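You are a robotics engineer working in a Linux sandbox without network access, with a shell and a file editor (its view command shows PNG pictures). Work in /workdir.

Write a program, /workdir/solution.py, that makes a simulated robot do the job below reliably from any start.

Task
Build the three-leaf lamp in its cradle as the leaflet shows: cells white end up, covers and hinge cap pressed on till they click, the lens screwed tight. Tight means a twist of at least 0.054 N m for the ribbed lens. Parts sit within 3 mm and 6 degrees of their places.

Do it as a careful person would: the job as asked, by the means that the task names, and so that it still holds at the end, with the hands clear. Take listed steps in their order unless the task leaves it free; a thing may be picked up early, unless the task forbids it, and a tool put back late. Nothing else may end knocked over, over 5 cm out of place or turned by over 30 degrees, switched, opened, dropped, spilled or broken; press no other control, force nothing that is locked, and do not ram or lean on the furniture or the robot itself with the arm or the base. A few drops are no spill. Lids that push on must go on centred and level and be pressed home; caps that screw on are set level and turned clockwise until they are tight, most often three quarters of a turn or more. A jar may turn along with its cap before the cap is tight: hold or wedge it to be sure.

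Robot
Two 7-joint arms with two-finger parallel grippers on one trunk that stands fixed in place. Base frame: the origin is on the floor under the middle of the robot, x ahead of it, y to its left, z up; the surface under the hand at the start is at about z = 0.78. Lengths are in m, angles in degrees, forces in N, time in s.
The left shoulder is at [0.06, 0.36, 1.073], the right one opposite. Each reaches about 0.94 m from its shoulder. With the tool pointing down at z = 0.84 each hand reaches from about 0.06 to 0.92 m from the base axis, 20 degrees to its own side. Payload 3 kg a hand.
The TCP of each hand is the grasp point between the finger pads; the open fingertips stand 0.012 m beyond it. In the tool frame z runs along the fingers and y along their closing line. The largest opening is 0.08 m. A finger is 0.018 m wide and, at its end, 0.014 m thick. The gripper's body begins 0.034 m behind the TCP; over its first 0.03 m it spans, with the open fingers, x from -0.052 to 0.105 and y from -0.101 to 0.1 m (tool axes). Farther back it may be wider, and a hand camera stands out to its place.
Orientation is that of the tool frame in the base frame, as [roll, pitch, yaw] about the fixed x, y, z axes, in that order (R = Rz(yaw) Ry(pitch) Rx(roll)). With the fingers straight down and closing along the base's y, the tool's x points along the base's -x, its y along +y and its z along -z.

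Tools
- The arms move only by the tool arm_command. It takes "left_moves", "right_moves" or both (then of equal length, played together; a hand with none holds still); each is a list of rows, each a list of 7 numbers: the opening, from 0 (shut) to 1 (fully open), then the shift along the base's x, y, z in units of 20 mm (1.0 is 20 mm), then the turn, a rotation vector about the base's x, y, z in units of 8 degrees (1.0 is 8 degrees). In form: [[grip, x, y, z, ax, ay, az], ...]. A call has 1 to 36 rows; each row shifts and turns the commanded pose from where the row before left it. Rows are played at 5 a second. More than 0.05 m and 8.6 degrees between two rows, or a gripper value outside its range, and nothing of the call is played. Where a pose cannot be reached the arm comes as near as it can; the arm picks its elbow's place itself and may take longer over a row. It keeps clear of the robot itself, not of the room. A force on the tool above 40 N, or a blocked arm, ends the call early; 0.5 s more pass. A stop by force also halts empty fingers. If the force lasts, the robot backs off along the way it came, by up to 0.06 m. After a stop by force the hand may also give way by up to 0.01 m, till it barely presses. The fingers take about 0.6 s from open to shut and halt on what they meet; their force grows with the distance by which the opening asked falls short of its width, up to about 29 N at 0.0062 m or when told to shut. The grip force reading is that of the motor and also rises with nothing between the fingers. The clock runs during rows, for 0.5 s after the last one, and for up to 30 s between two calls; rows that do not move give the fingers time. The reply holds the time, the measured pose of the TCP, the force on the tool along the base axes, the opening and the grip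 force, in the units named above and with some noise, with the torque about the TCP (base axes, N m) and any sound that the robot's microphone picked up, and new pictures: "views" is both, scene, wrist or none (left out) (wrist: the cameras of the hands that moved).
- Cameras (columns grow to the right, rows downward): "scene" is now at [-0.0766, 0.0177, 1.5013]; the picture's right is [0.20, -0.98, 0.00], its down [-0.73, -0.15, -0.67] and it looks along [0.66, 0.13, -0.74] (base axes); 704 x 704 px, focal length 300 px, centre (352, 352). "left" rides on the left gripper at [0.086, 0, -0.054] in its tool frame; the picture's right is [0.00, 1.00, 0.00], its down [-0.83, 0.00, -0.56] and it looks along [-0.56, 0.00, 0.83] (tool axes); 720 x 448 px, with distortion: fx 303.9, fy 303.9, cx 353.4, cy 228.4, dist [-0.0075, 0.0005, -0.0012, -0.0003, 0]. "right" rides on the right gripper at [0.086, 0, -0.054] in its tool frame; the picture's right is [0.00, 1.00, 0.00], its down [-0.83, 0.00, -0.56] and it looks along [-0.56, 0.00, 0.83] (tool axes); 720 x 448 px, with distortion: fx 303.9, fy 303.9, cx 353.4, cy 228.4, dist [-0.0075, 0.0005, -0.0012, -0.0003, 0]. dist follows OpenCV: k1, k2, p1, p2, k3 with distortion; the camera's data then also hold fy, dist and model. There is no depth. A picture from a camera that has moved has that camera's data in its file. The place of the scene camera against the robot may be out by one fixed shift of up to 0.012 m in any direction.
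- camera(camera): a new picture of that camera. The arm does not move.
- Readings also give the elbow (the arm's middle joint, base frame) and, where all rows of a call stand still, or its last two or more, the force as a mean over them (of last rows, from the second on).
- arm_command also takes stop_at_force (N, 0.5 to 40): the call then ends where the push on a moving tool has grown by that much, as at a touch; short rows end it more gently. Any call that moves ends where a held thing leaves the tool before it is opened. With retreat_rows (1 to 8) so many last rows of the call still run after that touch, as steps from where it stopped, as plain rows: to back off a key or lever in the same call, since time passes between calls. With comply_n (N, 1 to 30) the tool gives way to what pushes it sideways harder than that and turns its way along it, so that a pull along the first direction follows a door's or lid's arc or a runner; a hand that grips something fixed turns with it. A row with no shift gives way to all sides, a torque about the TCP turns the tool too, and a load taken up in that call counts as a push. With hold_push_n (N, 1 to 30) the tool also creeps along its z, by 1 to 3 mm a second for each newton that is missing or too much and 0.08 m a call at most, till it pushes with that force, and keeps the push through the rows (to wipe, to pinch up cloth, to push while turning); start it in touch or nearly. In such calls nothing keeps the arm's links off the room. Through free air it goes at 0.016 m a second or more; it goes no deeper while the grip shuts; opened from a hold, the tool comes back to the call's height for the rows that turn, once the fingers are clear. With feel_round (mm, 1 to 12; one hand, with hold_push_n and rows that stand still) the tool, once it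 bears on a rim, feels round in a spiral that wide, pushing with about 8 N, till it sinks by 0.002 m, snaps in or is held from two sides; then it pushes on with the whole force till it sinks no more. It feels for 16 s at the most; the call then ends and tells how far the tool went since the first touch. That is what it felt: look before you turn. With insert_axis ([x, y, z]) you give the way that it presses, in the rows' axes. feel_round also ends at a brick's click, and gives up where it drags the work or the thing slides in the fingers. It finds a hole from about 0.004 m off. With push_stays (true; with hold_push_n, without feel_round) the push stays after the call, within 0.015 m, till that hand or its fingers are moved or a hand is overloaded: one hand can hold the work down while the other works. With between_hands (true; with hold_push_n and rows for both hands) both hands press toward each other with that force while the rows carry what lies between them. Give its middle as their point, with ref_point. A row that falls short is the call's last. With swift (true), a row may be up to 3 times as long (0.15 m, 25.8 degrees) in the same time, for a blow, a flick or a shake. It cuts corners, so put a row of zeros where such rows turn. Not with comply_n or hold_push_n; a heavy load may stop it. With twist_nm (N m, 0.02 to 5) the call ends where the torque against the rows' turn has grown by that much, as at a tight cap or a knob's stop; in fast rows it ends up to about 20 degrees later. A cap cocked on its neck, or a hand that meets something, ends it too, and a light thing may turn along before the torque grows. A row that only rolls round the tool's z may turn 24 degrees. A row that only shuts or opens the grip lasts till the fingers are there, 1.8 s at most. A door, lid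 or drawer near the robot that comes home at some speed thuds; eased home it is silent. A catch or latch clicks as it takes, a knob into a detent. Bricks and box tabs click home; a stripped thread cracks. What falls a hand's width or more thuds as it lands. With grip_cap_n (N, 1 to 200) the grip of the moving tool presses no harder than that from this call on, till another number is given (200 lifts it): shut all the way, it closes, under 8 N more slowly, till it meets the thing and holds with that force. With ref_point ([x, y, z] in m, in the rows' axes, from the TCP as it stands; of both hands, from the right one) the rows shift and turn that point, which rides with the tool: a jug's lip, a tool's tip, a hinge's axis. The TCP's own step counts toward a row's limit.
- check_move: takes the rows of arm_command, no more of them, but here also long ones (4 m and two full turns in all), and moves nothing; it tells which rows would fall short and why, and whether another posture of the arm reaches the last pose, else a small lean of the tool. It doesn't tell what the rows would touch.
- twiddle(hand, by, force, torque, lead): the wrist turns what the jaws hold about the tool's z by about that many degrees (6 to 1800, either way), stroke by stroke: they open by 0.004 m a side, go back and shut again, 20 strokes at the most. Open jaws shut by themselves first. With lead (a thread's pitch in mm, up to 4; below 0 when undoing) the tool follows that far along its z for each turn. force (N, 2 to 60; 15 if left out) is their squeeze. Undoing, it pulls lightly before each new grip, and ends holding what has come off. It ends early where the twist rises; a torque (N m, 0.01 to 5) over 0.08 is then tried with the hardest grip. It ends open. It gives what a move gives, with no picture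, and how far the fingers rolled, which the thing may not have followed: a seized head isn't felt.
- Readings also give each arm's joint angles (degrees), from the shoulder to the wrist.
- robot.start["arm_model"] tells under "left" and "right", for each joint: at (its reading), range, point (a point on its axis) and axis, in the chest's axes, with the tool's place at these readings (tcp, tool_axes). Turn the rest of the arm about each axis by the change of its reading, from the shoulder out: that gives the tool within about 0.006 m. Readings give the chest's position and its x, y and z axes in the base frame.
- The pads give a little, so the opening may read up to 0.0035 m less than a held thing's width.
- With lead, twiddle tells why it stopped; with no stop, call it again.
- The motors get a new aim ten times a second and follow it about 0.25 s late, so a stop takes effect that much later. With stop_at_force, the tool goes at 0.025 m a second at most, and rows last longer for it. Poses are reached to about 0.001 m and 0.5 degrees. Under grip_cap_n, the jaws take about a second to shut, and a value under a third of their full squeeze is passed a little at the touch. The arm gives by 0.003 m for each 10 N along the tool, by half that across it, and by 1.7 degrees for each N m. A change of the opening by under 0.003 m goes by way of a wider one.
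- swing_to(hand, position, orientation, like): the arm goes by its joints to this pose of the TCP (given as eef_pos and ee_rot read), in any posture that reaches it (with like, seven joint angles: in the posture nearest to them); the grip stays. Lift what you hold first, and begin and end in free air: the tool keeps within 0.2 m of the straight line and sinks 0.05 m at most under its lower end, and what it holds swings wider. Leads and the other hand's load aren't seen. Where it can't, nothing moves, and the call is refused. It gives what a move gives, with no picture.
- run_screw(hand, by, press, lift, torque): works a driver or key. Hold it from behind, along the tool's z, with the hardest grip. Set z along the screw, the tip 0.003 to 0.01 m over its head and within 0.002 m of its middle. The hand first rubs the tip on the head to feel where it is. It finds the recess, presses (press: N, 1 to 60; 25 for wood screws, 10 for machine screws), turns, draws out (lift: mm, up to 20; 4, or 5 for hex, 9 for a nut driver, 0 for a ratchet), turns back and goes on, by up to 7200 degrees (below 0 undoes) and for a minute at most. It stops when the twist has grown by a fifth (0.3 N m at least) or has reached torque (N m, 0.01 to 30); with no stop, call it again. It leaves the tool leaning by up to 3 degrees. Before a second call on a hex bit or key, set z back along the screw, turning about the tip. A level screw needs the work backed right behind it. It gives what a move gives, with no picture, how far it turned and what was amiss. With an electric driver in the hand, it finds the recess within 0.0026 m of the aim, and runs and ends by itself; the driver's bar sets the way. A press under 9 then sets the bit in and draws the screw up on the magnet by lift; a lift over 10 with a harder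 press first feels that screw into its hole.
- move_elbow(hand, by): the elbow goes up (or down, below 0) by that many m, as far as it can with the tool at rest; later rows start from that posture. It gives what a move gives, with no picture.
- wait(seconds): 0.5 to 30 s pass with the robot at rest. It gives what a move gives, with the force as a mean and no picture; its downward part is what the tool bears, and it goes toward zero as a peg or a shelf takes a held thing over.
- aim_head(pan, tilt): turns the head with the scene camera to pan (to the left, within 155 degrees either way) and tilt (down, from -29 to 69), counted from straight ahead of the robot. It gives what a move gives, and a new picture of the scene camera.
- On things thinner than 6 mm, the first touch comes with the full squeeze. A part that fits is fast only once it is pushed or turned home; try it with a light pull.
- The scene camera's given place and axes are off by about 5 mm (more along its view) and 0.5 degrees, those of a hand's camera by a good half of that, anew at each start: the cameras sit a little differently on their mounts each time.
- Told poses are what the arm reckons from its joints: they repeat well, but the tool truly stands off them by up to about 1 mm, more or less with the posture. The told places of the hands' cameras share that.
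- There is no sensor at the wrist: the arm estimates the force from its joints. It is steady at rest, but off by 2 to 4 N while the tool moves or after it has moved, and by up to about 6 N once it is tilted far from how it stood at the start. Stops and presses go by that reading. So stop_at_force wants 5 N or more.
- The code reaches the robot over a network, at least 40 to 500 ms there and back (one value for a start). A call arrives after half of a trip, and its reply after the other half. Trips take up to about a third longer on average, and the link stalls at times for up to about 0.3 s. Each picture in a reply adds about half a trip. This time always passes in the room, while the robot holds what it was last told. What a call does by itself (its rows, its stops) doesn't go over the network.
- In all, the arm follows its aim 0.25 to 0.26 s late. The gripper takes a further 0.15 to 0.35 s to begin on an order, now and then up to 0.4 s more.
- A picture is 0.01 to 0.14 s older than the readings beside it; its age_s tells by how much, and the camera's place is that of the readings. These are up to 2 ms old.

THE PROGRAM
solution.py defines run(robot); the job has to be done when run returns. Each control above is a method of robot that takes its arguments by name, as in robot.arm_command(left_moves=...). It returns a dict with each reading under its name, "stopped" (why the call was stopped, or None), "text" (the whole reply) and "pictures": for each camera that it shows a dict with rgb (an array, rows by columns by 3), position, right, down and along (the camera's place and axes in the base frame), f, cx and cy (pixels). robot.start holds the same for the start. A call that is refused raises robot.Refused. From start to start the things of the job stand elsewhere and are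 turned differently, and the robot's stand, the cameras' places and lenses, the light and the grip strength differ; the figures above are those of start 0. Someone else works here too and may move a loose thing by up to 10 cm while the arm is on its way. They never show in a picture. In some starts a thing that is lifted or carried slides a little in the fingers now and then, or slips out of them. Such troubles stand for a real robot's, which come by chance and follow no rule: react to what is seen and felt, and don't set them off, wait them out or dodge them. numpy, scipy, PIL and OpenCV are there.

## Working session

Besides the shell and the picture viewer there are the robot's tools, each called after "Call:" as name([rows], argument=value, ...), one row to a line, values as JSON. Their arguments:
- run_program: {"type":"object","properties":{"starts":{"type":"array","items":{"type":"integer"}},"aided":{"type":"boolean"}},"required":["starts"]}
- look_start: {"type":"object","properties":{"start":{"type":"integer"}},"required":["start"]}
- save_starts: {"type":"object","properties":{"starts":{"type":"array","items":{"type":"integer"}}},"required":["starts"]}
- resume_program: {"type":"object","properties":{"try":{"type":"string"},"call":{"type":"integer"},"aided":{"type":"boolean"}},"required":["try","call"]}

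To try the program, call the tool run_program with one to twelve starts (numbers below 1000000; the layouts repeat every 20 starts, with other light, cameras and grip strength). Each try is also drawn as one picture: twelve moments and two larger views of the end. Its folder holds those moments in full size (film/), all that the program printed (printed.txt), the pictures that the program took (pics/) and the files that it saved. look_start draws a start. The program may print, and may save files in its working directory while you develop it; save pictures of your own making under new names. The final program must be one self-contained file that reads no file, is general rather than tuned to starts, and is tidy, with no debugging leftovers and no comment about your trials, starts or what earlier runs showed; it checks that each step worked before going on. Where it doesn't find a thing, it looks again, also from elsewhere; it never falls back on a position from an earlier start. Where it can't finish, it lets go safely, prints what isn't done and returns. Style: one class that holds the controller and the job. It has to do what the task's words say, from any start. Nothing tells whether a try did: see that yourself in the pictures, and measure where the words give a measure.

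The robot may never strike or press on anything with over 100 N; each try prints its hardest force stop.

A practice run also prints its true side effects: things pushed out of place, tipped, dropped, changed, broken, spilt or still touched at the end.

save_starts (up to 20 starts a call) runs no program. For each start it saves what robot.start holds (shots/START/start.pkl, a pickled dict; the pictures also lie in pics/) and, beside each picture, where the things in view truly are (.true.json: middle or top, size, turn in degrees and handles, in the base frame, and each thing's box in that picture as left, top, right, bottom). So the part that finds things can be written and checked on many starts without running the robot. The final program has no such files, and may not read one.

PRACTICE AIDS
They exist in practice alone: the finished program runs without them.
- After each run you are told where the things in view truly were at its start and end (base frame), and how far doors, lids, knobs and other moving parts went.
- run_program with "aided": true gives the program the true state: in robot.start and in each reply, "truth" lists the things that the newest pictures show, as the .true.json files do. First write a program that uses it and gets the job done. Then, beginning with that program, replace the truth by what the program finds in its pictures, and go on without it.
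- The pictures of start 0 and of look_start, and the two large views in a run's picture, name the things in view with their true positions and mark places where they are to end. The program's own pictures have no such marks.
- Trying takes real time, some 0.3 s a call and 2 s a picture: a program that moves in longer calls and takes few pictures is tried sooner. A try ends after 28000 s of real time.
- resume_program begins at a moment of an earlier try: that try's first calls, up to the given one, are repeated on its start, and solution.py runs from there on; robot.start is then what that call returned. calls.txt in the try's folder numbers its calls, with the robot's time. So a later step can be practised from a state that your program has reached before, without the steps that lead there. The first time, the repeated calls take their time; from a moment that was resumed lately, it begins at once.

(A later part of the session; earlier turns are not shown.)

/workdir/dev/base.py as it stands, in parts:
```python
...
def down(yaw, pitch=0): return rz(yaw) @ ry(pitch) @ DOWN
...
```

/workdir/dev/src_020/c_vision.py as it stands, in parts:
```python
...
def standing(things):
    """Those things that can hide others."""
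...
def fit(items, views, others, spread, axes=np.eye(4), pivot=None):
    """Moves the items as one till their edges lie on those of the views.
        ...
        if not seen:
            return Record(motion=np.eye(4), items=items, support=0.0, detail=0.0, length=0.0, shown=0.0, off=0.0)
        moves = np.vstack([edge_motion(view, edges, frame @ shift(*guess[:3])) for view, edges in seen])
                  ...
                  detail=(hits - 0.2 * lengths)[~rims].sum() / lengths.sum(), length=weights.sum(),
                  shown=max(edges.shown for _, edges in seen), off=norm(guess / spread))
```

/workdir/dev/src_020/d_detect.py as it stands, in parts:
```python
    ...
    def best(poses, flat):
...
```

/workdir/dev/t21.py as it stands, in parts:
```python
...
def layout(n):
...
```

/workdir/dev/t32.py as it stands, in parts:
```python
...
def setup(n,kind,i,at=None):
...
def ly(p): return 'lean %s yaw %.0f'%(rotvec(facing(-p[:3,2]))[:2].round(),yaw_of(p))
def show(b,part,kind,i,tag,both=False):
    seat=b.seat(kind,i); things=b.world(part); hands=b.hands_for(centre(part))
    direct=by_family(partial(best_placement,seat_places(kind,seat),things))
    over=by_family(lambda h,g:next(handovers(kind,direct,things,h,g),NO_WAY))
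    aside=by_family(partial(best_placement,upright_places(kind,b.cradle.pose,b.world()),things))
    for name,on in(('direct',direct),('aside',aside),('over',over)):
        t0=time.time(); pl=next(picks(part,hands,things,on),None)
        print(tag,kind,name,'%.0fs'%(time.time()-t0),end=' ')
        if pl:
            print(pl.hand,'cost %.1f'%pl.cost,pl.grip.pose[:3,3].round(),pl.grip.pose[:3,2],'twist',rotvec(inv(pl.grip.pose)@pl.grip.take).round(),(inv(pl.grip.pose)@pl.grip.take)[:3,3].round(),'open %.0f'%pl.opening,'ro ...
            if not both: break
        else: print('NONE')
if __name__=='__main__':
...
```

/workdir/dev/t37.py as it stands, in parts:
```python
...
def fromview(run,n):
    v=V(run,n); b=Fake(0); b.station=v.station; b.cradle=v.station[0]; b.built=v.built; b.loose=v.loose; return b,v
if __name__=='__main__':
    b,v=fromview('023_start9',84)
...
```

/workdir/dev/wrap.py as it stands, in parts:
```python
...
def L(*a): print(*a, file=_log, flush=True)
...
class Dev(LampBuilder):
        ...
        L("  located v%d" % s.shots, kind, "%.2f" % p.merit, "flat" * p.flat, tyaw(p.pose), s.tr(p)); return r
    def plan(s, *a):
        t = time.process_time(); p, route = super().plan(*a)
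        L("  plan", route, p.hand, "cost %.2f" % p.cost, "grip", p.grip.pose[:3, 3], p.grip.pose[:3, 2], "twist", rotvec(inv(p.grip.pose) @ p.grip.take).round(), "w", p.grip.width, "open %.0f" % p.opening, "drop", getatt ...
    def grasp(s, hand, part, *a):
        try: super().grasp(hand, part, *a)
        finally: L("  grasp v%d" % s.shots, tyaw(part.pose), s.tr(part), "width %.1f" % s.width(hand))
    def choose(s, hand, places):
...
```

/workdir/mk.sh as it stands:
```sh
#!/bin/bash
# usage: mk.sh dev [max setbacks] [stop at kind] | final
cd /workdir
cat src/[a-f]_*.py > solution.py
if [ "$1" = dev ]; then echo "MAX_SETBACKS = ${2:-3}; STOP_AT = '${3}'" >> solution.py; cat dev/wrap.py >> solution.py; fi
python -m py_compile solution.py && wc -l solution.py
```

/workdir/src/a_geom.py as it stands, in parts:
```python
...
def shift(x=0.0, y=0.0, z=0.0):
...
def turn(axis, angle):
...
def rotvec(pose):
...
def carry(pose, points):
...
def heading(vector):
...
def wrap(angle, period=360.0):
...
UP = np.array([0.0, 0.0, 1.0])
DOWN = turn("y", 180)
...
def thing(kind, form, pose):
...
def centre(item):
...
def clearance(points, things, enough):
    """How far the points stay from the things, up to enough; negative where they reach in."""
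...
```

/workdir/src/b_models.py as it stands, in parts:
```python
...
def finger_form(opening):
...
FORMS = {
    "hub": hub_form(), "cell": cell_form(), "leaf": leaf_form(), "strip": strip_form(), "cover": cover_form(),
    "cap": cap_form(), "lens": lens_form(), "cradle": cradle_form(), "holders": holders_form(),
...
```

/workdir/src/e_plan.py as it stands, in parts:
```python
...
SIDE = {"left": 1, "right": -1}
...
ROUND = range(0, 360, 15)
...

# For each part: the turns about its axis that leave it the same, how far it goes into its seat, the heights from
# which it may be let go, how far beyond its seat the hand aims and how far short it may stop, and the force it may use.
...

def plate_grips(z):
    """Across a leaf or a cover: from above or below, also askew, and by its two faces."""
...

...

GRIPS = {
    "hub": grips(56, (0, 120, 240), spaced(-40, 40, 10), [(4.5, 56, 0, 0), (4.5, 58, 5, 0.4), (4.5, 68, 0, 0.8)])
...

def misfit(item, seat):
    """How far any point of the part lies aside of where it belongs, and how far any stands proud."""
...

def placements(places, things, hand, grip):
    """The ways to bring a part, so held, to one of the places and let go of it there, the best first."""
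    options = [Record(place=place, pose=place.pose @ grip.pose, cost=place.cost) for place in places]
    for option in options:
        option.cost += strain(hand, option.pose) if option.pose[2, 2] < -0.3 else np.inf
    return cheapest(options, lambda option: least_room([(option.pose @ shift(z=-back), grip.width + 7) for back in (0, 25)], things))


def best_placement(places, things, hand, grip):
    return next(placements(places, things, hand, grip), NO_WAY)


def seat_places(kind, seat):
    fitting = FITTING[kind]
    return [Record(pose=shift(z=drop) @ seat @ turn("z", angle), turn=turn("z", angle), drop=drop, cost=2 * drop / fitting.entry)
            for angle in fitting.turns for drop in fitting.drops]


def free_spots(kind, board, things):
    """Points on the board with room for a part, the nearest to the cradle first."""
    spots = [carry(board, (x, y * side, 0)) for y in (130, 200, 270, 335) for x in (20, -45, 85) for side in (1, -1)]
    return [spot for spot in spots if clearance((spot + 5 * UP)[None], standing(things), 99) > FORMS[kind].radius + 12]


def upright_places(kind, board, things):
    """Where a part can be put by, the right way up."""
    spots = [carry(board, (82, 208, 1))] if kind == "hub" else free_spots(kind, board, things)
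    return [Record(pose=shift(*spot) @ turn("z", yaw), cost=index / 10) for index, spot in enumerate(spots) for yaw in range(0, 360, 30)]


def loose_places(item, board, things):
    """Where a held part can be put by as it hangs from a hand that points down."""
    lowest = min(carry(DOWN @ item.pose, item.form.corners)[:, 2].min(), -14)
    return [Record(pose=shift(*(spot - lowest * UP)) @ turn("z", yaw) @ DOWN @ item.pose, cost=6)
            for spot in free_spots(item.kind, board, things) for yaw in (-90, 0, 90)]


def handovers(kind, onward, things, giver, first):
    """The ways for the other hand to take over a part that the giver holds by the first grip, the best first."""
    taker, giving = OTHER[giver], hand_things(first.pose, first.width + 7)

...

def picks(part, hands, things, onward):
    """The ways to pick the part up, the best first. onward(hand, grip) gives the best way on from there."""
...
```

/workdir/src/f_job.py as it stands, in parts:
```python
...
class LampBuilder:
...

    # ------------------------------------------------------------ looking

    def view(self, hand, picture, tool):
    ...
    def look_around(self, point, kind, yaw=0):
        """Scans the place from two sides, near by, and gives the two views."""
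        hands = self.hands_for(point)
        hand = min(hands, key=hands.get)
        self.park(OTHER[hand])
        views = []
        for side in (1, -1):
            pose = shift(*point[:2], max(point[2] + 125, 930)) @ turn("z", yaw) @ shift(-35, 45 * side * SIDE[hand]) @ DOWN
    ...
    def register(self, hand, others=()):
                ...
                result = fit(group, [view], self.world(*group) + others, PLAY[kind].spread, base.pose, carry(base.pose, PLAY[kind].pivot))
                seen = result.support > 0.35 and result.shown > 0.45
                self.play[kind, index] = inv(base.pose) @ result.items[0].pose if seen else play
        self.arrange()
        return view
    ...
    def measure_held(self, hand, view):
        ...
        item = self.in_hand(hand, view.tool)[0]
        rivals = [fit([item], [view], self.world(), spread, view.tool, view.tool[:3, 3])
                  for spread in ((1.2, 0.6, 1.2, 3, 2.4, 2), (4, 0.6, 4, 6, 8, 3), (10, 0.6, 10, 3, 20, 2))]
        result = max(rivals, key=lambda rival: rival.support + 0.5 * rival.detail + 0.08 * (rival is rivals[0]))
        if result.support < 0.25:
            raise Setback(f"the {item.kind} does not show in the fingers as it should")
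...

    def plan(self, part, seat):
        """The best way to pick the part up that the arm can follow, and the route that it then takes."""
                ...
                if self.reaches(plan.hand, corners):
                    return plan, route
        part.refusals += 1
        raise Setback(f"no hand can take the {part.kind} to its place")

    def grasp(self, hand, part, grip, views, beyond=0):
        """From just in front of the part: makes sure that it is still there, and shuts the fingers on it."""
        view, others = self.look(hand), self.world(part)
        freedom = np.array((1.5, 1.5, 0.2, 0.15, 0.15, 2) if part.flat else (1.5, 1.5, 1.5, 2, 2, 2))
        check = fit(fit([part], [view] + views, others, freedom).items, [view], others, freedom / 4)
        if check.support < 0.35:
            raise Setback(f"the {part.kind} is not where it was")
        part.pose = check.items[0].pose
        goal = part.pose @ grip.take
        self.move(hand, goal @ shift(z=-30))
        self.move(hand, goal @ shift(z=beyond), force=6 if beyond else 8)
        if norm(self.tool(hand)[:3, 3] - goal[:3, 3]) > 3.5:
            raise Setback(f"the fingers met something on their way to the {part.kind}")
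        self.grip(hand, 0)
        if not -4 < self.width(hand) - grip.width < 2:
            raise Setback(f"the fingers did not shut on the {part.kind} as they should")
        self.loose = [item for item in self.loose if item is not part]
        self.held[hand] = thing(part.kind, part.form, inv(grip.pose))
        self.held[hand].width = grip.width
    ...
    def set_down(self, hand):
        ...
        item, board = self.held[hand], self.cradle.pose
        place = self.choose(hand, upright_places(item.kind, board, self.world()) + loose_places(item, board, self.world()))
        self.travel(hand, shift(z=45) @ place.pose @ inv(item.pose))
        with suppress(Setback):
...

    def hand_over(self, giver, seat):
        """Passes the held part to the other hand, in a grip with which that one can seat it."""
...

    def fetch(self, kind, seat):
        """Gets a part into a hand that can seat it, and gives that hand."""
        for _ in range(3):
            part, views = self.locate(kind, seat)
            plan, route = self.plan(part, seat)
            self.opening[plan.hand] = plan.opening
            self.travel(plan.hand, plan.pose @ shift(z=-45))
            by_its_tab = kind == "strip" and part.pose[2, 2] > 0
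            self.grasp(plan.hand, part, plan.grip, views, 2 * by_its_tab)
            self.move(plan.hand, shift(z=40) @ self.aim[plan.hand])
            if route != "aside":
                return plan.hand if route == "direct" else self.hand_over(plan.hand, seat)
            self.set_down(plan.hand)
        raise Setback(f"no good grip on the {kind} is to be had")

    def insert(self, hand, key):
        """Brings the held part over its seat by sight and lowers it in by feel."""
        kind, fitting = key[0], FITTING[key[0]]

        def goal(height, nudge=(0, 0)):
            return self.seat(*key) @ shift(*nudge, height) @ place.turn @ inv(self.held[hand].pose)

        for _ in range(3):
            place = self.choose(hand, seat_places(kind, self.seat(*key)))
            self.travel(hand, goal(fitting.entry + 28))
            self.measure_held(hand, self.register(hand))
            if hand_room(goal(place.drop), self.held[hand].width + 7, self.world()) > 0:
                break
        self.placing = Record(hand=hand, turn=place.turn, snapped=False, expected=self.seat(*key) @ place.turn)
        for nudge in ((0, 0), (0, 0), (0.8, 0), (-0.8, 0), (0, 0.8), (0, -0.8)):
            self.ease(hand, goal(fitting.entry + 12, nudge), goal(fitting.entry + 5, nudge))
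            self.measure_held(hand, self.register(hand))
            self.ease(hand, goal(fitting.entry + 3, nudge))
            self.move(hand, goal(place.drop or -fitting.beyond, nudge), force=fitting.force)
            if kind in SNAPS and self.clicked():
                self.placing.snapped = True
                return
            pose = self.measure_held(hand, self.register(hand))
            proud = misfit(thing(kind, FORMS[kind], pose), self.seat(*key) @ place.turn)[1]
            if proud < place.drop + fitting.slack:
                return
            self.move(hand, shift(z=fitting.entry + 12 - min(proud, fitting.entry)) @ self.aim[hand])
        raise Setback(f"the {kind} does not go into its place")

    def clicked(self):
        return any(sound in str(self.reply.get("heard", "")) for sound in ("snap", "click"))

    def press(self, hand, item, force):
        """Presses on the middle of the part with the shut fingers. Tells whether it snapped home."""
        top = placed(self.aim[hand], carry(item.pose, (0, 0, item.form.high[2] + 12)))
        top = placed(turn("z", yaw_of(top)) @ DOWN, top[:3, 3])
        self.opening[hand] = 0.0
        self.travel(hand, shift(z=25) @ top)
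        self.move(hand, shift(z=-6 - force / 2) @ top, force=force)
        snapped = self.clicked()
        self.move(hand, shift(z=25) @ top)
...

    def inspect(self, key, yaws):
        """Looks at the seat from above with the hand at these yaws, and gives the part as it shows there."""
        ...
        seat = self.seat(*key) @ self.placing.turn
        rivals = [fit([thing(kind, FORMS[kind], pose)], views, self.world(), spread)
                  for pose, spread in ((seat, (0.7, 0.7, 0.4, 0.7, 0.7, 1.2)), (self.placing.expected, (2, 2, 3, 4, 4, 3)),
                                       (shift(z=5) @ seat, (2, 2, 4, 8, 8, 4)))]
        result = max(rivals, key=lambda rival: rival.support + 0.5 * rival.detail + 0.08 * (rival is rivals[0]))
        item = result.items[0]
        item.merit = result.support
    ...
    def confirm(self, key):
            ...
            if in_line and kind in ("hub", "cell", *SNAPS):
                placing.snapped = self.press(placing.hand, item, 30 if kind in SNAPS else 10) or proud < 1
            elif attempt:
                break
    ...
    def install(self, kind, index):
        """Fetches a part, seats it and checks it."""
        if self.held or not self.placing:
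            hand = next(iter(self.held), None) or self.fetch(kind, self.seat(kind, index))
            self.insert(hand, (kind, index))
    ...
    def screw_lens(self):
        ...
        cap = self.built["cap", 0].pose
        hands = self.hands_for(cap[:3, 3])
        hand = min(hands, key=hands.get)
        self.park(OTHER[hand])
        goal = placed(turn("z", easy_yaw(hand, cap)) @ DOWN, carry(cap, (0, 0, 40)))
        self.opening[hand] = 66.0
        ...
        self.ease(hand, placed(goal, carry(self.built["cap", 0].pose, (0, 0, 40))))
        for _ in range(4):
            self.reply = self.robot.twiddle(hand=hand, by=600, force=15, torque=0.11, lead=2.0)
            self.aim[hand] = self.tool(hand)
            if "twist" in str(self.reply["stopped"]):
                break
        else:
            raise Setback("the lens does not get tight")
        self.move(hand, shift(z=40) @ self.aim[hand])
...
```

View /workdir/v/a.png

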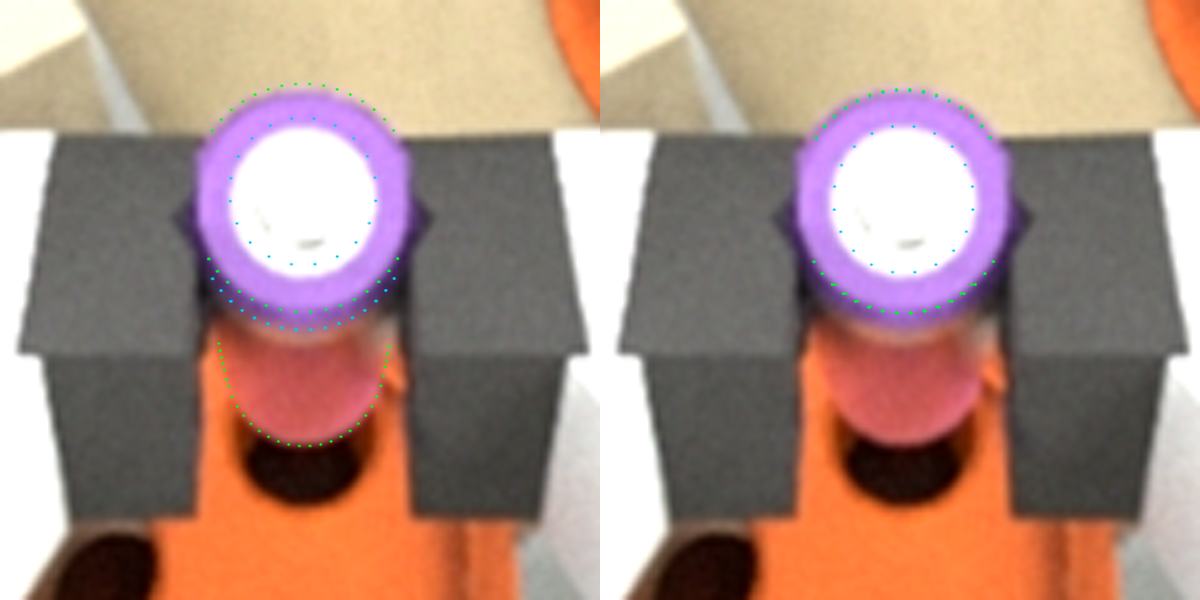

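```bash
cd /workdir; cp -r src dev/src_023; python - <<'E'
import re
def sub(fn, old, new, count=1):
    s=open(fn).read(); assert s.count(old)>=1, (fn, old[:60]); open(fn,'w').write(s.replace(old,new) if count==0 else s.replace(old,new,count))
c='src/c_vision.py'; e='src/e_plan.py'; f='src/f_job.py'
sub(c,", shown=0.0, off=0.0)",", shown=0.0)")
sub(c,"""for _, edges in seen), off=norm(guess / spread))
""","""for _, edges in seen))


def best_fit(rivals):
    \"\"\"The fit that the pictures bear out best. The likeliest comes first: each later one must be clearly better.\"\"\"
    longest = max(rival.length for rival in rivals) + 1
    return rivals[np.argmax([(rival.support + 0.5 * rival.detail) * rival.length / longest - 0.07 * index
                             for index, rival in enumerate(rivals)])]
""")
s=open(e).read()
a=s.index("# For each part: the turns"); b=s.index('SNAPS = ')
s=s[:a]+'''
def fitting(turns, entry, beyond, slack, force, drops=(0,), lean=55, tip=(0, 0, 0), aim=0.8):
    """How a part goes into its seat.

    turns: those about its axis that leave it the same. entry: how deep it goes in. beyond: how much deeper the hand aims.
    slack: how far short it may stop. force: the most that it may take. drops: the heights from which it may be let go.
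    lean: the most that the tool may lean. tip and aim: its point that goes in first, and how truly that must be aimed.
    """
    return Record(**locals())


FITTING = {
    "hub": fitting((0, 120, 240), entry=26, beyond=1, slack=4, force=8, drops=(0, 6, 12, 16)),
    "cell": fitting(ROUND, entry=36, beyond=0, slack=5, force=7, drops=(10, 14, 18, 22), lean=33),
    "leaf": fitting((0,), entry=7, beyond=2, slack=2.5, force=6, tip=(51, 0, 5), aim=0.45),
    "strip": fitting((0, 180), entry=10, beyond=3, slack=2, force=6, drops=(0, 9.6)),
    "cover": fitting((0, 180), entry=4, beyond=8, slack=1.2, force=16),
    "cap": fitting(ROUND, entry=14, beyond=12, slack=1.2, force=24),
    "lens": fitting(ROUND, entry=4, beyond=3, slack=2, force=6)}
'''+s[b:]
a=s.index('GRIPS = {'); b=s.index('def misfit')
s=s[:a]+'''def corner_grips(pitch):
    """Across a cell that leans on something, with just the corners of the pads."""
    sine, cosine = np.sin(np.radians(pitch)), np.cos(np.radians(pitch))
    points = [(0, z, 12 + (9 * cosine - depth) / sine, 3 - depth / 4) for z in (21, 27, 33, 38) for depth in (3.5, 5.5)]
    return grips(14, (-15, 0, 15), [pitch], points, twists=[(0, 0, aside) for aside in (-16, -8, 0, 8, 16)])


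GRIPS = {
    "hub": grips(56, (0, 120, 240), spaced(-40, 40, 10), [(4.5, 56, 0, 0), (4.5, 58, 5, 0.4), (4.5, 68, 0, 0.8)])
    + grips(25.8, spaced(0, 330, 30), spaced(60, 180, 15), [(0, 16, 2, 1)]),
    "cell": grips(14, ROUND, spaced(0, 180, 10), [(0, 41, 3, 0), (0, 41, 6, 0.5), (0, 39, 9, 1), (0, 30, 9, 1.3),
                                                  (0, 20, 8, 1.5), (0, 10, 5, 1.2), (0, 10, 8, 1.5)])
    + [grip for pitch in spaced(43, 71, 4) for grip in corner_grips(pitch)],
    "leaf": plate_grips(6.5, 1.5),
    "cover": plate_grips(9, 0),
    "strip": grips(8, [90], [0], [(0, 3.8, 10, 0)]) + grips(12, [0], [0], [(0, 3.8, 10, 0.5)])
    + grips(30, [0], spaced(160, 200, 10), [(x, 0.8, back, 1 + abs(x) / 25 + cost) for x in spaced(-24, 24, 12)
                                            for back, cost in ((7, 0), (9, 0.5))]),
    "cap": grips(53.8, ROUND, (0, 10), [(0, 10, 10, 0), (0, 10, 13, 0.8)]) + grips(53.8, ROUND, (75, 90), [(0, 13.5, 9, 2)]),
    "lens": grips(51, ROUND, (0, 10, 20, 30, 70, 90, 110, 160, 180), [(0, 9, 7.5, 0), (0, 9, 12, 0.8)])}


'''+s[b:]
a=s.index('def plate_grips'); b=s.index('def corner_grips')
s=s[:a]+'''def plate_grips(z, blind_cost):
    """Across a leaf or a cover: from above or below, also askew, and by its two faces.

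    blind_cost is added where the camera is not on the side of the hinge.
    """
    def places(reach, step, *backs):
        return [(x, z, back, abs(x) / 25 + cost) for x in spaced(-reach, reach, step) for back, cost in backs]

    found = grips(40, [0], [*spaced(-50, 50, 10), -90, 90, *spaced(140, 220, 20)], places(35, 7, (8, 0), (11, 0.8), (13.5, 1.8)))
    found += grips(40, [0], (-20, 0, 20, 180), places(21, 14, (9, 1), (11.5, 1.8)),
                   twists=list(product((-12, -6, 0, 6, 12), (-40, -28, -15, 0, 15, 28, 40), [0])))
    found += grips(13, [0], (0, 180), [(x, y, 4, 2) for x in (-20, 20) for y in (-13, 13)], shift(z=6.5) @ turn("x", 90))
    for grip in found:
        grip.cost += blind_cost * (grip.pose[0, 0] < 0)
    return found


'''+s[b:]
a=s.index('def placements'); b=s.index('def handovers')
s=s[:a]+'''def placements(places, things, hand, grip):
    """The ways to bring a part, so held, to one of the places and let go of it there, the best first."""
    options = [Record(place=place, pose=place.pose @ grip.pose, cost=place.cost) for place in places]
    for option in options:
        option.cost += strain(hand, option.pose) if option.pose[2, 2] < -np.cos(np.radians(option.place.lean)) else np.inf
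    return cheapest(options, lambda option: least_room([(option.pose @ shift(z=-back), grip.width + 7) for back in (0, 25)], things))


def best_placement(places, things, hand, grip):
    return next(placements(places, things, hand, grip), NO_WAY)


def seat_places(kind, seat):
    rules = FITTING[kind]
    return [Record(pose=shift(z=drop) @ seat @ turn("z", angle), turn=turn("z", angle), drop=drop, lean=rules.lean,
                   cost=2 * drop / rules.entry) for angle in rules.turns for drop in rules.drops]


def elbow_room(point, things):
    """How far the things stay from a part at this point and from a hand over it."""
    return min(clearance((point + 10 * UP)[None], standing(things), 99) + 50, clearance((point + 50 * UP)[None], things[:1], 150))


def free_spots(kind, board, things):
    """Points on the board or the bench with room for a part, each with a cost: the best few on either side."""
    found = []
    for side in (1, -1):
        spots = [carry(board, (x, y * side, -8 * (y > 400))) for y in (*spaced(130, 330, 40), 450, 500) for x in spaced(-45, 90, 45)]
        spots = [(spot, elbow_room(spot, things)) for spot in spots]
        spots = [(spot, (150 - room) / 50 + norm(spot - board[:3, 3]) / 500) for spot, room in spots
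                 if clearance((spot + 5 * UP)[None], standing(things), 99) > FORMS[kind].radius + 8]
        found += sorted(spots, key=lambda entry: entry[1])[:4]
    return found


def upright_places(kind, board, things):
    """Where a part can be put by, the right way up."""
    spots = [(carry(board, (82, 208, 1)), 0)] if kind == "hub" else free_spots(kind, board, things)
    return [Record(pose=shift(*spot) @ turn("z", yaw), lean=73, cost=cost) for spot, cost in spots for yaw in range(0, 360, 30)]


def loose_places(item, board, things):
    """Where a held part can be put by as it hangs from a hand that points down."""
    lowest = min(carry(DOWN @ item.pose, item.form.corners)[:, 2].min(), -14)
    return [Record(pose=shift(*(spot - lowest * UP)) @ turn("z", yaw) @ DOWN @ item.pose, lean=5, cost=6 + cost)
            for spot, cost in free_spots(item.kind, board, things) for yaw in (-90, 0, 90)]


def drags(part, hands, things):
    """The ways to drag the part into the open with the shut fingertips on top of it, the best first."""
    skin, middle, obstacles = carry(part.pose, part.form.skin), centre(part), standing(things)
    top = (*middle[:2], skin[norm(skin[:, :2] - middle[:2], axis=1) < 22, 2].max() + 12)
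    least = min(clearance(skin + 1.5 * UP, things, 1), 0) - 0.5
    steps = [carry(turn("z", angle), (length, 0, 0)) for angle in range(0, 360, 30) for length in (40, 70, 100)]
    steps = [step for step in steps if all(clearance(skin + 1.5 * UP + share * step, things, 1) > least for share in (0.15, 0.4, 0.7, 1))]
    options = [Record(hand=hand, pose=shift(*top) @ turn("z", yaw) @ turn("y", lean) @ DOWN, step=step,
                      cost=cost + norm(step) / 100 - elbow_room(middle + step, things) / 20)
               for hand, cost in hands.items() for step in steps for yaw in range(0, 360, 30) for lean in (0, -20, 20)]
    for option in options:
        option.cost += strain(option.hand, option.pose) + strain(option.hand, shift(*option.step) @ option.pose)
    return cheapest(options, lambda option: least_room(
        [(shift(*(share * option.step)) @ option.pose, 0) for share in (0, 0.3, 0.6, 1)], obstacles))


'''+s[b:]
open(e,'w').write(s)

sub(f,"""    # ------------------------------------------------------------ looking
""","""    def nearest_hand(self, point):
        \"\"\"The hand best placed for the point; the other one makes way.\"\"\"
        hands = self.hands_for(point)
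        hand = min(hands, key=hands.get)
        self.park(OTHER[hand])
        return hand

    # ------------------------------------------------------------ looking
""")
sub(f,"""        hands = self.hands_for(point)
        hand = min(hands, key=hands.get)
        self.park(OTHER[hand])
        views = []
""","""        hand, views = self.nearest_hand(point), []
""")
sub(f,"""        hands = self.hands_for(cap[:3, 3])
        hand = min(hands, key=hands.get)
        self.park(OTHER[hand])
""","""        hand = self.nearest_hand(cap[:3, 3])
""")
sub(f,"""                seen = result.support > 0.35 and result.shown > 0.45
                self.play[kind, index] = inv(base.pose) @ result.items[0].pose if seen else play
""","""                fresh = inv(base.pose) @ result.items[0].pose
                plain = result.shown > 0.45 or (result.length > 220 and norm(rotvec(inv(play) @ fresh)) > 1.3)
                self.play[kind, index] = fresh if plain and result.support > 0.35 else play
""")
sub(f,"""        rivals = [fit([item], [view], self.world(), spread, view.tool, view.tool[:3, 3])
                  for spread in ((1.2, 0.6, 1.2, 3, 2.4, 2), (4, 0.6, 4, 6, 8, 3), (10, 0.6, 10, 3, 20, 2))]
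        result = max(rivals, key=lambda rival: rival.support + 0.5 * rival.detail + 0.08 * (rival is rivals[0]))
""","""        result = best_fit([fit([item], [view], self.world(), spread, view.tool, view.tool[:3, 3])
                           for spread in ((1.2, 0.6, 1.2, 3, 2.4, 2), (4, 0.6, 4, 6, 8, 3), (10, 0.6, 10, 3, 20, 2))])
""")
sub(f,"""        rivals = [fit([thing(kind, FORMS[kind], pose)], views, self.world(), spread)
                  for pose, spread in ((seat, (0.7, 0.7, 0.4, 0.7, 0.7, 1.2)), (self.placing.expected, (2, 2, 3, 4, 4, 3)),
                                       (shift(z=5) @ seat, (2, 2, 4, 8, 8, 4)))]
        result = max(rivals, key=lambda rival: rival.support + 0.5 * rival.detail + 0.08 * (rival is rivals[0]))
""","""        starts = ((seat, (0.7, 0.7, 0.4, 0.7, 0.7, 1.2)), (self.placing.expected, (2, 2, 3, 4, 4, 3)),
                  (shift(z=5) @ seat, (2, 2, 4, 8, 8, 4)))
        result = best_fit([fit([thing(kind, FORMS[kind], pose)], views, self.world(), spread) for pose, spread in starts])
""")
sub(f,"""                    return plan, route
        part.refusals += 1
        raise Setback(f"no hand can take the {part.kind} to its place")
""","""                    return plan, route
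        part.refusals += 1
        return None, None

    def drag(self, part):
        \"\"\"Drags a part that no hand can grip where it lies into the open.\"\"\"
        for way in islice(drags(part, self.hands_for(centre(part)), self.world(part)), 12):
            self.park(OTHER[way.hand])
            if self.reaches(way.hand, [shift(z=60) @ way.pose, way.pose, shift(*way.step) @ way.pose]):
                break
        else:
            raise Setback(f"no hand can get at the {part.kind}")
        hand, self.opening[way.hand] = way.hand, 0.0
        self.travel(hand, shift(z=25) @ way.pose)
        self.move(hand, shift(z=-12) @ way.pose, force=6)
        self.move(hand, shift(*(way.step - 1.5 * UP)) @ self.aim[hand], force=20)
        part.pose = shift(*(self.tool(hand) - way.pose)[:2, 3]) @ part.pose
        self.move(hand, shift(z=40) @ self.aim[hand])
""")
sub(f,"""        self.grip(hand, 0)
        if not -4 < self.width(hand) - grip.width < 2:
""","""        self.grip(hand, 0)
        if self.width(hand) > grip.width + 1:
            self.grip(hand, 0)
        if not -4 < self.width(hand) - grip.width < 2:
""")
sub(f,"""        for _ in range(3):
            part, views = self.locate(kind, seat)
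            plan, route = self.plan(part, seat)
""","""        for _ in range(4):
            part, views = self.locate(kind, seat)
            plan, route = self.plan(part, seat)
            if not plan:
                self.drag(part)
                continue
""")
s=open(f).read()
a=s.index('    def insert('); b=s.index('    def inspect(')
s=s[:a]+'''    def insert(self, hand, key):
        """Brings the held part over its seat by sight and lowers it in by feel."""
        kind, rules = key[0], FITTING[key[0]]

        def goal(height, nudge=(0, 0)):
            return self.seat(*key) @ shift(*nudge, height) @ place.turn @ inv(self.held[hand].pose)

        def offset():
            pose = self.measure_held(hand, self.register(hand))
            return inv(self.seat(*key)) @ pose @ inv(place.turn)

        for _ in range(3):
            place = self.choose(hand, seat_places(kind, self.seat(*key)))
            self.travel(hand, goal(rules.entry + 28))
            offset()
            if hand_room(goal(place.drop), self.held[hand].width + 7, self.world()) > 0:
                break
        self.placing = Record(hand=hand, turn=place.turn, snapped=False, expected=self.seat(*key) @ place.turn)
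        for nudge in ((0, 0), (0, 0), (0, 0.6), (0, -0.6), (0.6, 0), (-0.6, 0)):
            self.ease(hand, goal(rules.entry + 12, nudge), goal(rules.entry + 6, nudge))
            offset()
            for height in (3, 2.5, 3, 2.5):
                self.ease(hand, goal(rules.entry + height, nudge))
                if norm((carry(offset(), rules.tip) - rules.tip)[:2] - nudge) < rules.aim:
                    break
            self.move(hand, goal(place.drop or -rules.beyond, nudge), force=rules.force)
            self.placing.snapped = kind in SNAPS and self.clicked()
            proud = 0 if self.placing.snapped else misfit(thing(kind, FORMS[kind], offset()), np.eye(4))[1]
            if proud < place.drop + rules.slack:
                return
            self.move(hand, shift(z=rules.entry + 12 - min(proud, rules.entry)) @ self.aim[hand])
            offset()
        raise Setback(f"the {kind} does not go into its place")

    def clicked(self):
        return any(sound in str(self.reply.get("heard", "")) for sound in ("snap", "click"))

    def press(self, hand, point, force):
        """Presses down on the point with the shut fingers. Tells whether something snapped home."""
        top = shift(*(point + 12 * UP)) @ turn("z", yaw_of(self.aim[hand])) @ DOWN
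        self.opening[hand] = 0.0
        self.travel(hand, shift(z=25) @ top)
        self.move(hand, shift(z=-6 - force / 2) @ top, force=force)
        snapped = self.clicked()
        self.move(hand, shift(z=25) @ top)
        return snapped

    def settle_hub(self):
        """Presses the hub back into its socket if it has been tipped."""
        if norm(rotvec(self.play.get(("hub", 0), np.eye(4)))[:2]) > 2.4:
            top = max(carry(item.pose, item.form.corners)[:, 2].max() for item in self.built.values())
            point = np.array([*self.cradle.pose[:2, 3], top])
            self.press(self.nearest_hand(point), point, 10)
            self.play["hub", 0] = np.eye(4)
            self.arrange()

'''+s[b:]
open(f,'w').write(s)
sub(f,"""                placing.snapped = self.press(placing.hand, item, 30 if kind in SNAPS else 10) or proud < 1
""","""                top = carry(item.pose, item.form.high * UP)
                placing.snapped = self.press(placing.hand, top, 30 if kind in SNAPS else 10) or proud < 1
""")
sub(f,"""        if self.held or not self.placing:
            hand""","""        if not self.held and not self.placing:
            self.settle_hub()
        if self.held or not self.placing:
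            hand""")
sub('dev/wrap.py',"""p, route = super().plan(*a)
""","""p, route = super().plan(*a)
        if not p: L("  no plan"); return p, route
""")
sub('dev/wrap.py',"""    def hand_over(s""","""    def drag(s, *a):
        L("  drag"); return super().drag(*a)
    def press(s, hand, point, force):
        L("  press", point, force); return super().press(hand, point, force)
    def hand_over(s""")
E
./mk.sh dev 4; cd dev; timeout 550 python t32.py cell
```

```text
1768 solution.py
3 cell direct 25s NONE
3 cell aside 26s left cost 9.8 [11. -0. 42.] [-0.78  0.   -0.63] twist [0. 0. 0.] [-0.  0.  0.] open 28 room 1.2 lean [ 0. -4.] yaw -0 | then lean [  0. -51.] yaw -0 [494. 550. 822.]
3 cell over 23s NONE
17 cell direct 8s NONE
17 cell aside 11s NONE
17 cell over 10s NONE
8 cell direct 11s NONE
8 cell aside 23s left cost 8.5 [11. -0. 33.] [-0.68  0.   -0.73] twist [-0.  0. -0.] [ 0. -0.  0.] open 28 room 3.5 lean [-2. 47.] yaw 3 | then lean [  0. -43.] yaw -0 [494. 550. 813.]
8 cell over 15s left cost 7.1 [ 8. -0. 10.] [-1.  0.  0.] twist [0. 0. 0.] [ 0. -0.  0.] open 28 room 3.0 lean [0. 0.] yaw 3 | then lean [-45.  -0.] yaw -90 ('lean [45. -0.] yaw 90', array([ 400.,  -31., 1001.]), [[0.0, 0.0, -1.0], [-0.0, 0.0, 44.0]])
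```

```bash
cd /workdir/dev; cat > t39.py <<'E'
from t32 import *
for n in (3,17): print([(t['name'],t['centre'],t.get('yaw'),t.get('tilt'),t['size']) for t in layout(n) if 'cell' in t['name'] or 'leaflet' in t['name']])
b,part=setup(17,'cell',2,(820,-29)); part.pose=part.pose@turn('z',heading(part.pose[2,:2])); print(part.pose.round(2))
th=[t for t in b.world(part) if t.kind in('cradle','leaflet','board','bench','hub','cap','lens','holders')]
rng=np.random.default_rng(0)
def stretch(hand,pose):
    wrist = pose[:3, 3] - 207 * pose[:3, 2] - (60, 360 * SIDE[hand], 1073)
    along = wrist @ pose[:3, 2]
    return np.hypot(along, np.sqrt(wrist @ wrist - along ** 2) - 88)
def make(q):
    pitch,z,depth,yaw,aside,flip=q
    back=12+(9*abs(np.cos(np.radians(pitch)))-depth)/np.sin(np.radians(pitch))
    return part.pose@turn('z',yaw)@shift(0,aside,z)@turn('y',pitch)@turn('z',flip)@DOWN@shift(z=-back)
def score(q):
    p=make(q); s=min(stretch(h,p) for h in SIDE)
    if s>712: return -s,0,0,s
    f=clearance(carry(p,finger_form(round(21+2*abs(q[4]))).skin),th,12); bd=clearance(carry(p,FORMS['body'].skin),th,12)
    return min(f,bd-1),f,bd,s
for amax in (0,8,16,26):
    R=[]
    for k in range(5000):
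        q=[rng.uniform(35,140),rng.uniform(8,44),rng.uniform(3.5,5),rng.uniform(-50,50),rng.uniform(-amax,amax),rng.choice([0,180])]
        R.append((score(q),q))
    R.sort(key=lambda e:-e[0][0])
    for s,q in R[:3]: print(amax,np.round(s,1),np.round(q,1),ly(make(q)))
E
python t39.py
```

```text
[('purple cell', [0.503, 0.295, 0.813], -90.0, 0, [0.014, 0.014, 0.05]), ('purple cell', [0.48, 0.242, 0.813], -78.0, 0, [0.014, 0.014, 0.05]), ('purple cell', [0.721, 0.052, 0.801], 180.0, 47, [0.014, 0.014, 0.05])]
[('purple cell', [0.662, 0.27, 0.813], -85.0, 0, [0.014, 0.014, 0.05]), ('purple cell', [0.603, 0.15, 0.813], -90.0, 0, [0.014, 0.014, 0.05]), ('purple cell', [0.82, -0.029, 0.801], -58.0, 51, [0.014, 0.014, 0.05])]
[[ -0.63   0.     0.78 800.57]
 [ -0.    -1.     0.   -29.  ]
 [  0.78  -0.     0.63 785.27]
 [  0.     0.     0.     1.  ]]
0 [  0.6   0.6   4.5 709.2] [ 66.9  29.6   5.   -8.1   0.  180. ] lean [ -8. -16.] yaw -4
0 [  0.6   0.6   3.6 706.1] [ 66.1  23.4   4.4 -14.5   0.  180. ] lean [-13. -14.] yaw -8
0 [  0.3   0.3   4.3 708.2] [ 65.2  23.9   4.2 -15.3   0.  180. ] lean [-14. -13.] yaw -8
8 [  3.    3.1   4.  711.7] [ 64.5  21.4   3.8 -10.7   5.4 180. ] lean [-10. -13.] yaw -6
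8 [  1.6   1.6   3.6 705.1] [ 67.8  24.    3.8 -12.6   6.  180. ] lean [-12. -16.] yaw -6
8 [  1.1   1.1   2.6 699.7] [ 70.7  26.4   4.3 -10.8  -0.2 180. ] lean [-10. -19.] yaw -5
16 [  4.7   4.7   8.3 710.7] [ 64.   22.7   3.7  -2.9 -13.7 180. ] lean [ -3. -13.] yaw -2
16 [  4.3   4.3   5.4 700.3] [ 67.8  29.1   4.4   0.5 -15.4 180. ] lean [  0. -17.] yaw 0
16 [  2.8   6.1   3.8 707.3] [ 63.6  17.    3.7  -4.5  -6.5 180. ] lean [ -4. -13.] yaw -2
26 [  2.5   2.5   7.8 710.4] [ 66.2  36.3   4.1   0.1 -16.8 180. ] lean [  0. -15.] yaw 0
26 [  1.2   1.2   7.1 710.8] [ 66.3  26.4   3.9  -8.9  -3.5 180. ] lean [ -8. -15.] yaw -5
26 [  0.6   3.    1.6 686.7] [ 73.5  32.4   4.4   1.1 -12.6 180. ] lean [  1. -23.] yaw 1
```

```bash
cd /workdir/dev; cat >> t39.py <<'E'
print()
for amax in (0,8,16):
  for z in (15,21,27,33):
    best=None; q0=np.array([65,z,3.5,-8,0,180.])
    for k in range(600):
        q=(q0 if best is None else best[1])+rng.normal(size=6)*(2,0,0,4,3,0); q[4]=np.clip(q[4],-amax,amax); s=score(q)
        if best is None or s[0]>best[0][0]: best=(s,q)
    print(amax,np.round(best[0],1),np.round(best[1],1),ly(make(best[1])))
E
sed -i 's/^for amax in (0,8,16,26):/for amax in ():/' t39.py; python t39.py | tail -12
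```

```text
0 [  2.6   6.9   3.6 711.8] [ 61.8  15.    3.5  -7.    0.  180. ] lean [ -6. -11.] yaw -4
0 [  4.4   4.5   5.4 710.4] [ 64.4  21.    3.5  -8.3   0.  180. ] lean [ -8. -13.] yaw -4
0 [  2.9   2.9   3.9 708.7] [ 65.9  27.    3.5  -7.5   0.  180. ] lean [ -7. -15.] yaw -4
0 [  1.3   1.3   2.3 706.3] [ 67.8  33.    3.5  -6.8   0.  180. ] lean [ -6. -17.] yaw -3
8 [  3.9   7.4   4.9 711.2] [ 61.5  15.    3.5  -3.5  -7.8 180. ] lean [ -3. -10.] yaw -2
8 [  4.9   5.2   5.9 710.4] [ 63.3  21.    3.5  -3.9  -8.  180. ] lean [ -4. -12.] yaw -2
8 [  3.7   3.7   4.9 711.5] [ 63.9  27.    3.5  -3.4  -8.  180. ] lean [ -3. -13.] yaw -2
8 [  2.3   2.3   3.3 699.8] [ 69.4  33.    3.5  -2.6  -8.  180. ] lean [ -2. -18.] yaw -1
16 [  5.1   8.3   6.1 710.7] [ 61.4  15.    3.5  -1.7 -12.5 180. ] lean [ -1. -10.] yaw -1
16 [  7.1   7.1   8.5 710.4] [ 62.9  21.    3.5  -0.8 -16.  180. ] lean [ -1. -12.] yaw -0
16 [  5.8   5.8   6.9 710.8] [ 63.7  27.    3.5  -0.1 -15.6 180. ] lean [ -0. -13.] yaw -0
16 [  4.1   4.1   6.7 700.3] [ 69.   33.    3.5   0.  -15.7 180. ] lean [  0. -18.] yaw 0
```

```bash
cd /workdir; python - <<'E'
def sub(fn, old, new):
    s=open(fn).read(); assert s.count(old)==1, (fn, s.count(old), old[:60]); open(fn,'w').write(s.replace(old,new))
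e='src/e_plan.py'; f='src/f_job.py'
sub(e,"""    points = [(0, z, 12 + (9 * cosine - depth) / sine, 3 - depth / 4) for z in (21, 27, 33, 38) for depth in (3.5, 5.5)]
    return grips(14, (-15, 0, 15), [pitch], points, twists=[(0, 0, aside) for aside in (-16, -8, 0, 8, 16)])
""","""    points = [(0, z, 12 + (9 * cosine - 3.8) / sine, 3) for z in (17, 22, 27, 32)]
    return grips(14, (-9, 0, 9), [pitch], points, twists=[(0, 0, aside) for aside in (-14, -7, 0, 7, 14)])
""")
sub(e,"for pitch in spaced(43, 71, 4) for grip","for pitch in spaced(44, 70, 2) for grip")
s=open(e).read(); a=s.index('def picks(')
s=s[:a]+'''def picks(part, hands, things, routes):
    """The ways to pick the part up: for each route in turn the best few.

    A route is a name and a function of the hand and the grip that gives the best way on from there.
    """
    def extra(onward, plan):
        pick = plan.pick
        if pick.room is None:
            pick.room, pick.opening = approach(pick.pose, pick.grip, things)
        if pick.room == np.inf or not clears_part(part.kind, pick.grip):
            return np.inf
        plan.onward = onward(pick.hand, pick.grip)
        return pick.room + plan.onward.cost

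    if FITTING[part.kind].turns is ROUND:
        part.pose = part.pose @ turn("z", heading(part.pose[2, :2]))
    options = [Record(hand=hand, grip=grip, pose=part.pose @ grip.take, cost=grip.cost + cost, room=None)
               for hand, cost in hands.items() for grip in GRIPS[part.kind] if part.pose[2, :3] @ grip.take[:3, 2] < -0.4]
    for pick in options:
        pick.cost += strain(pick.hand, pick.pose)
    for route, onward in routes:
        plans = [Record(pick=pick, route=route, cost=pick.cost) for pick in options]
        yield from islice(cheapest(plans, partial(extra, onward)), 15)
'''
open(e,'w').write(s)
s=open(f).read(); a=s.index('    def plan('); b=s.index('    def drag(')
s=s[:a]+'''    def routes(self, part, seat):
        """Straight to the seat, by way of a free spot for a new grip, by way of the other hand, or just out into the open."""
        things, board = self.world(part), self.cradle.pose
        seating = self.seating(part.kind, seat, things)
        upright, spots = upright_places(part.kind, board, self.world()), free_spots(part.kind, board, self.world())
        return [("direct", seating), ("aside", by_family(partial(best_placement, upright, things))),
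                ("over", by_family(lambda *hold: next(handovers(part.kind, seating, things, *hold), NO_WAY))),
                ("aside", by_family(lambda hand, grip: best_placement(loose_places(part, grip, spots), things, hand, grip)))]

    def plan(self, part, seat):
        """The best way to pick the part up and go on with it that the arm can follow, if there is any."""
        for plan in picks(part, self.hands_for(centre(part)), self.world(part), self.routes(part, seat)):
            self.park(OTHER[plan.pick.hand])
            heights = ((plan.pick.pose, (60, 0, 120)), (plan.onward.pose, (60, 0)))
            if self.reaches(plan.pick.hand, [shift(z=up) @ pose for pose, ups in heights for up in ups]):
                return plan
        part.refusals += 1
        return None

'''+s[b:]
a=s.index('    def fetch('); b=s.index('    def insert(')
s=s[:a]+'''    def fetch(self, kind, seat):
        """Gets a part into a hand that can seat it, and gives that hand."""
        for _ in range(4):
            part, views = self.locate(kind, seat)
            plan = self.plan(part, seat)
            if not plan:
                self.drag(part)
                continue
            hand, self.opening[plan.pick.hand] = plan.pick.hand, plan.pick.opening
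            self.travel(hand, plan.pick.pose @ shift(z=-45))
            by_its_tab = kind == "strip" and part.pose[2, 2] > 0
            self.grasp(hand, part, plan.pick.grip, views, 2 * by_its_tab)
            self.move(hand, shift(z=40) @ self.aim[hand])
            if plan.route != "aside":
                return hand if plan.route == "direct" else self.hand_over(hand, seat)
            self.set_down(hand)
        raise Setback(f"no good grip on the {kind} is to be had")

'''+s[b:]
open(f,'w').write(s)
sub(f,"""        place = self.choose(hand, upright_places(item.kind, board, self.world()) + loose_places(item, board, self.world()))
""","""        loose = loose_places(item, self.hold(hand), free_spots(item.kind, board, self.world()))
        place = self.choose(hand, upright_places(item.kind, board, self.world()) + loose)
""")
s=open(e).read(); a=s.index('def loose_places('); b=s.index('def drags(')
s=s[:a]+'''def loose_places(item, grip, spots):
    """Where a part can be put by as it hangs in that grip from a hand that points down."""
    hanging = DOWN @ inv(grip.pose)
    lowest = min(carry(hanging, item.form.corners)[:, 2].min(), -14)
    return [Record(pose=shift(*(spot - lowest * UP)) @ turn("z", yaw) @ hanging, lean=5, cost=6 + cost)
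            for spot, cost in spots for yaw in (-90, 0, 90)]


'''+s[b:]
open(e,'w').write(s)
s=open('dev/wrap.py').read(); a=s.index('    def plan('); b=s.index('    def grasp(')
s=s[:a]+'''    def plan(s, *a):
        t = time.process_time(); q = super().plan(*a)
        if not q: L("  no plan"); return q
        p = q.pick
        L("  plan", q.route, p.hand, "cost %.2f" % q.cost, "grip", p.grip.pose[:3, 3], p.grip.pose[:3, 2], "cam %.1f" % p.grip.pose[0, 0], "twist", rotvec(inv(p.grip.pose) @ p.grip.take).round(), "w", p.grip.width, "open %.0f" % p.opening, "drop", getattr(getattr(q.onward, "place", None), "drop", None), "cpu %.0f" % (time.process_time() - t)); return q
'''+s[b:]
open('dev/wrap.py','w').write(s)
s=open('dev/t32.py').read(); a=s.index('def show('); b=s.index("if __name__")
s=s[:a]+'''def show(b,part,kind,i,tag,both=False):
    seat=b.seat(kind,i); things=b.world(part); hands=b.hands_for(centre(part)); t0=time.time(); done=set()
    for q in picks(part,hands,things,b.routes(part,seat)):
        if q.route in done: continue
        done.add(q.route); pl=q.pick; name=q.route
        print(tag,kind,name,'%.0fs'%(time.time()-t0),end=' ')
        print(pl.hand,'cost %.1f'%q.cost,pl.grip.pose[:3,3].round(),pl.grip.pose[:3,2],'twist',rotvec(inv(pl.grip.pose)@pl.grip.take).round(),(inv(pl.grip.pose)@pl.grip.take)[:3,3].round(),'open %.0f'%pl.opening,'room %.1f'%hand_room(pl.pose,pl.opening,things),ly(pl.pose),'| then',ly(q.onward.pose),getattr(q.onward.place,'drop',q.onward.pose[:3,3].round()) if name!='over' else (ly(q.onward.taking),q.onward.taking[:3,3].round(),q.onward.grip.pose[:3,2:].T.round(1).tolist()))
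        if not both or len(done)>1: break
    if not done:
        print(tag,kind,'NONE %.0fs'%(time.time()-t0),end=' '); w=next(drags(part,hands,things),None)
        print('drag',w and (w.hand,ly(w.pose),w.step.round()),'%.0fs'%(time.time()-t0))
'''+s[b:]
open('dev/t32.py','w').write(s)
E
./mk.sh dev 4; cd dev; timeout 550 python t32.py; python - <<'E'
import sys; sys.path.insert(0,'/workdir/dev')
from t37 import *
b,v=fromview('023_start9',84); part=[p for p in b.loose if p.kind=='strip'][0]; show(b,part,'strip',2,9)
E
```

```text
1781 solution.py
3 cell aside 33s left cost 10.7 [11. -0. 36.] [-0.77  0.   -0.64] twist [-0. -0.  0.] [ 0. -0.  0.] open 28 room 1.2 lean [ 0. -3.] yaw -0 | then lean [  0. -50.] yaw -0 [494. 550. 816.]
17 cell aside 17s right cost 16.3 [11. -2. 27.] [-0.89  0.14 -0.44] twist [0. 0. 0.] [0. 0. 0.] open 28 room 2.5 lean [ -8. -13.] yaw -5 | then lean [0. 0.] yaw -0 [ 650. -380.  816.]
8 cell aside 23s left cost 9.5 [11. -0. 33.] [-0.69  0.   -0.72] twist [-0.  0. -0.] [0. 0. 0.] open 28 room 3.2 lean [-2. 46.] yaw 3 | then lean [  0. -44.] yaw -0 [494. 550. 813.]
8 cell over 30s left cost 7.1 [ 8. -0. 10.] [-1.  0.  0.] twist [0. 0. 0.] [ 0. -0.  0.] open 28 room 3.0 lean [0. 0.] yaw 3 | then lean [-45.  -0.] yaw -90 ('lean [45. -0.] yaw 90', array([ 400.,  -31., 1001.]), [[0.0, 0.0, -1.0], [-0.0, 0.0, 44.0]])
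19 hub over 2s left cost 8.8 [-1.  2. 15.] [ 0.48 -0.84  0.26] twist [-0.  0. -0.] [ 0. -0.  0.] open 40 room 1.1 lean [  0. -15.] yaw -0 | then lean [-53.   0.] yaw -90 ('lean [53.  0.] yaw 90', array([ 400.,  -42., 1008.]), [[-0.0, 0.0, -1.0], [-2.2, 3.9, 56.0]])
0 cover direct 5s right cost 6.9 [-21.   0.  18.] [ 0.  0. -1.] twist [ 0.  0. 28.] [0. 0. 0.] open 69 room 3.3 lean [0. 0.] yaw 28 | then lean [0. 0.] yaw 60 0
3 cover direct 5s right cost 12.1 [11. -0. 20.] [-0.34  0.   -0.94] twist [15. -1. 24.] [-0.  3.  0.] open 66 room 2.0 lean [17. -3.] yaw 42 | then lean [ 17. -10.] yaw 60 0
6 cover direct 6s right cost 13.9 [-25.   0.  20.] [ 0.34  0.   -0.94] twist [19. -2. 36.] [-1.  4.  1.] open 75 room 2.7 lean [15. -1.] yaw 48 | then lean [ 17. -10.] yaw 60 0
19 cover direct 2s right cost 7.5 [-7.  0. 18.] [ 0.  0. -1.] twist [ -0.   0. -40.] [ 0. -0.  0.] open 80 room 6.0 lean [0. 0.] yaw -21 | then lean [0. 0.] yaw 60 0
9 strip NONE 2s drag ('right', 'lean [20. -0.] yaw 90', array([70.,  0.,  0.])) 2s
```

```bash
cd /workdir; python - <<'E'
f='src/f_job.py'; s=open(f).read(); a=s.index('    def routes('); b=s.index('    def plan(')
s=s[:a]+'''    def routes(self, part, seat):
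        """Straight to the seat, by way of the other hand, by way of a free spot for a new grip, or just out into the open."""
        things, board = self.world(part), self.cradle.pose
        seating = self.seating(part.kind, seat, things)
        upright, spots = upright_places(part.kind, board, self.world()), free_spots(part.kind, board, self.world())
        return [("direct", seating),
                ("over", by_family(lambda *hold: next(handovers(part.kind, seating, things, *hold), NO_WAY))),
                ("aside", by_family(partial(best_placement, upright, things))),
                ("aside", by_family(lambda hand, grip: best_placement(loose_places(part, grip, spots), things, hand, grip)))]

'''+s[b:]
open(f,'w').write(s)
E
./mk.sh dev 4
```

```text
1782 solution.py
```

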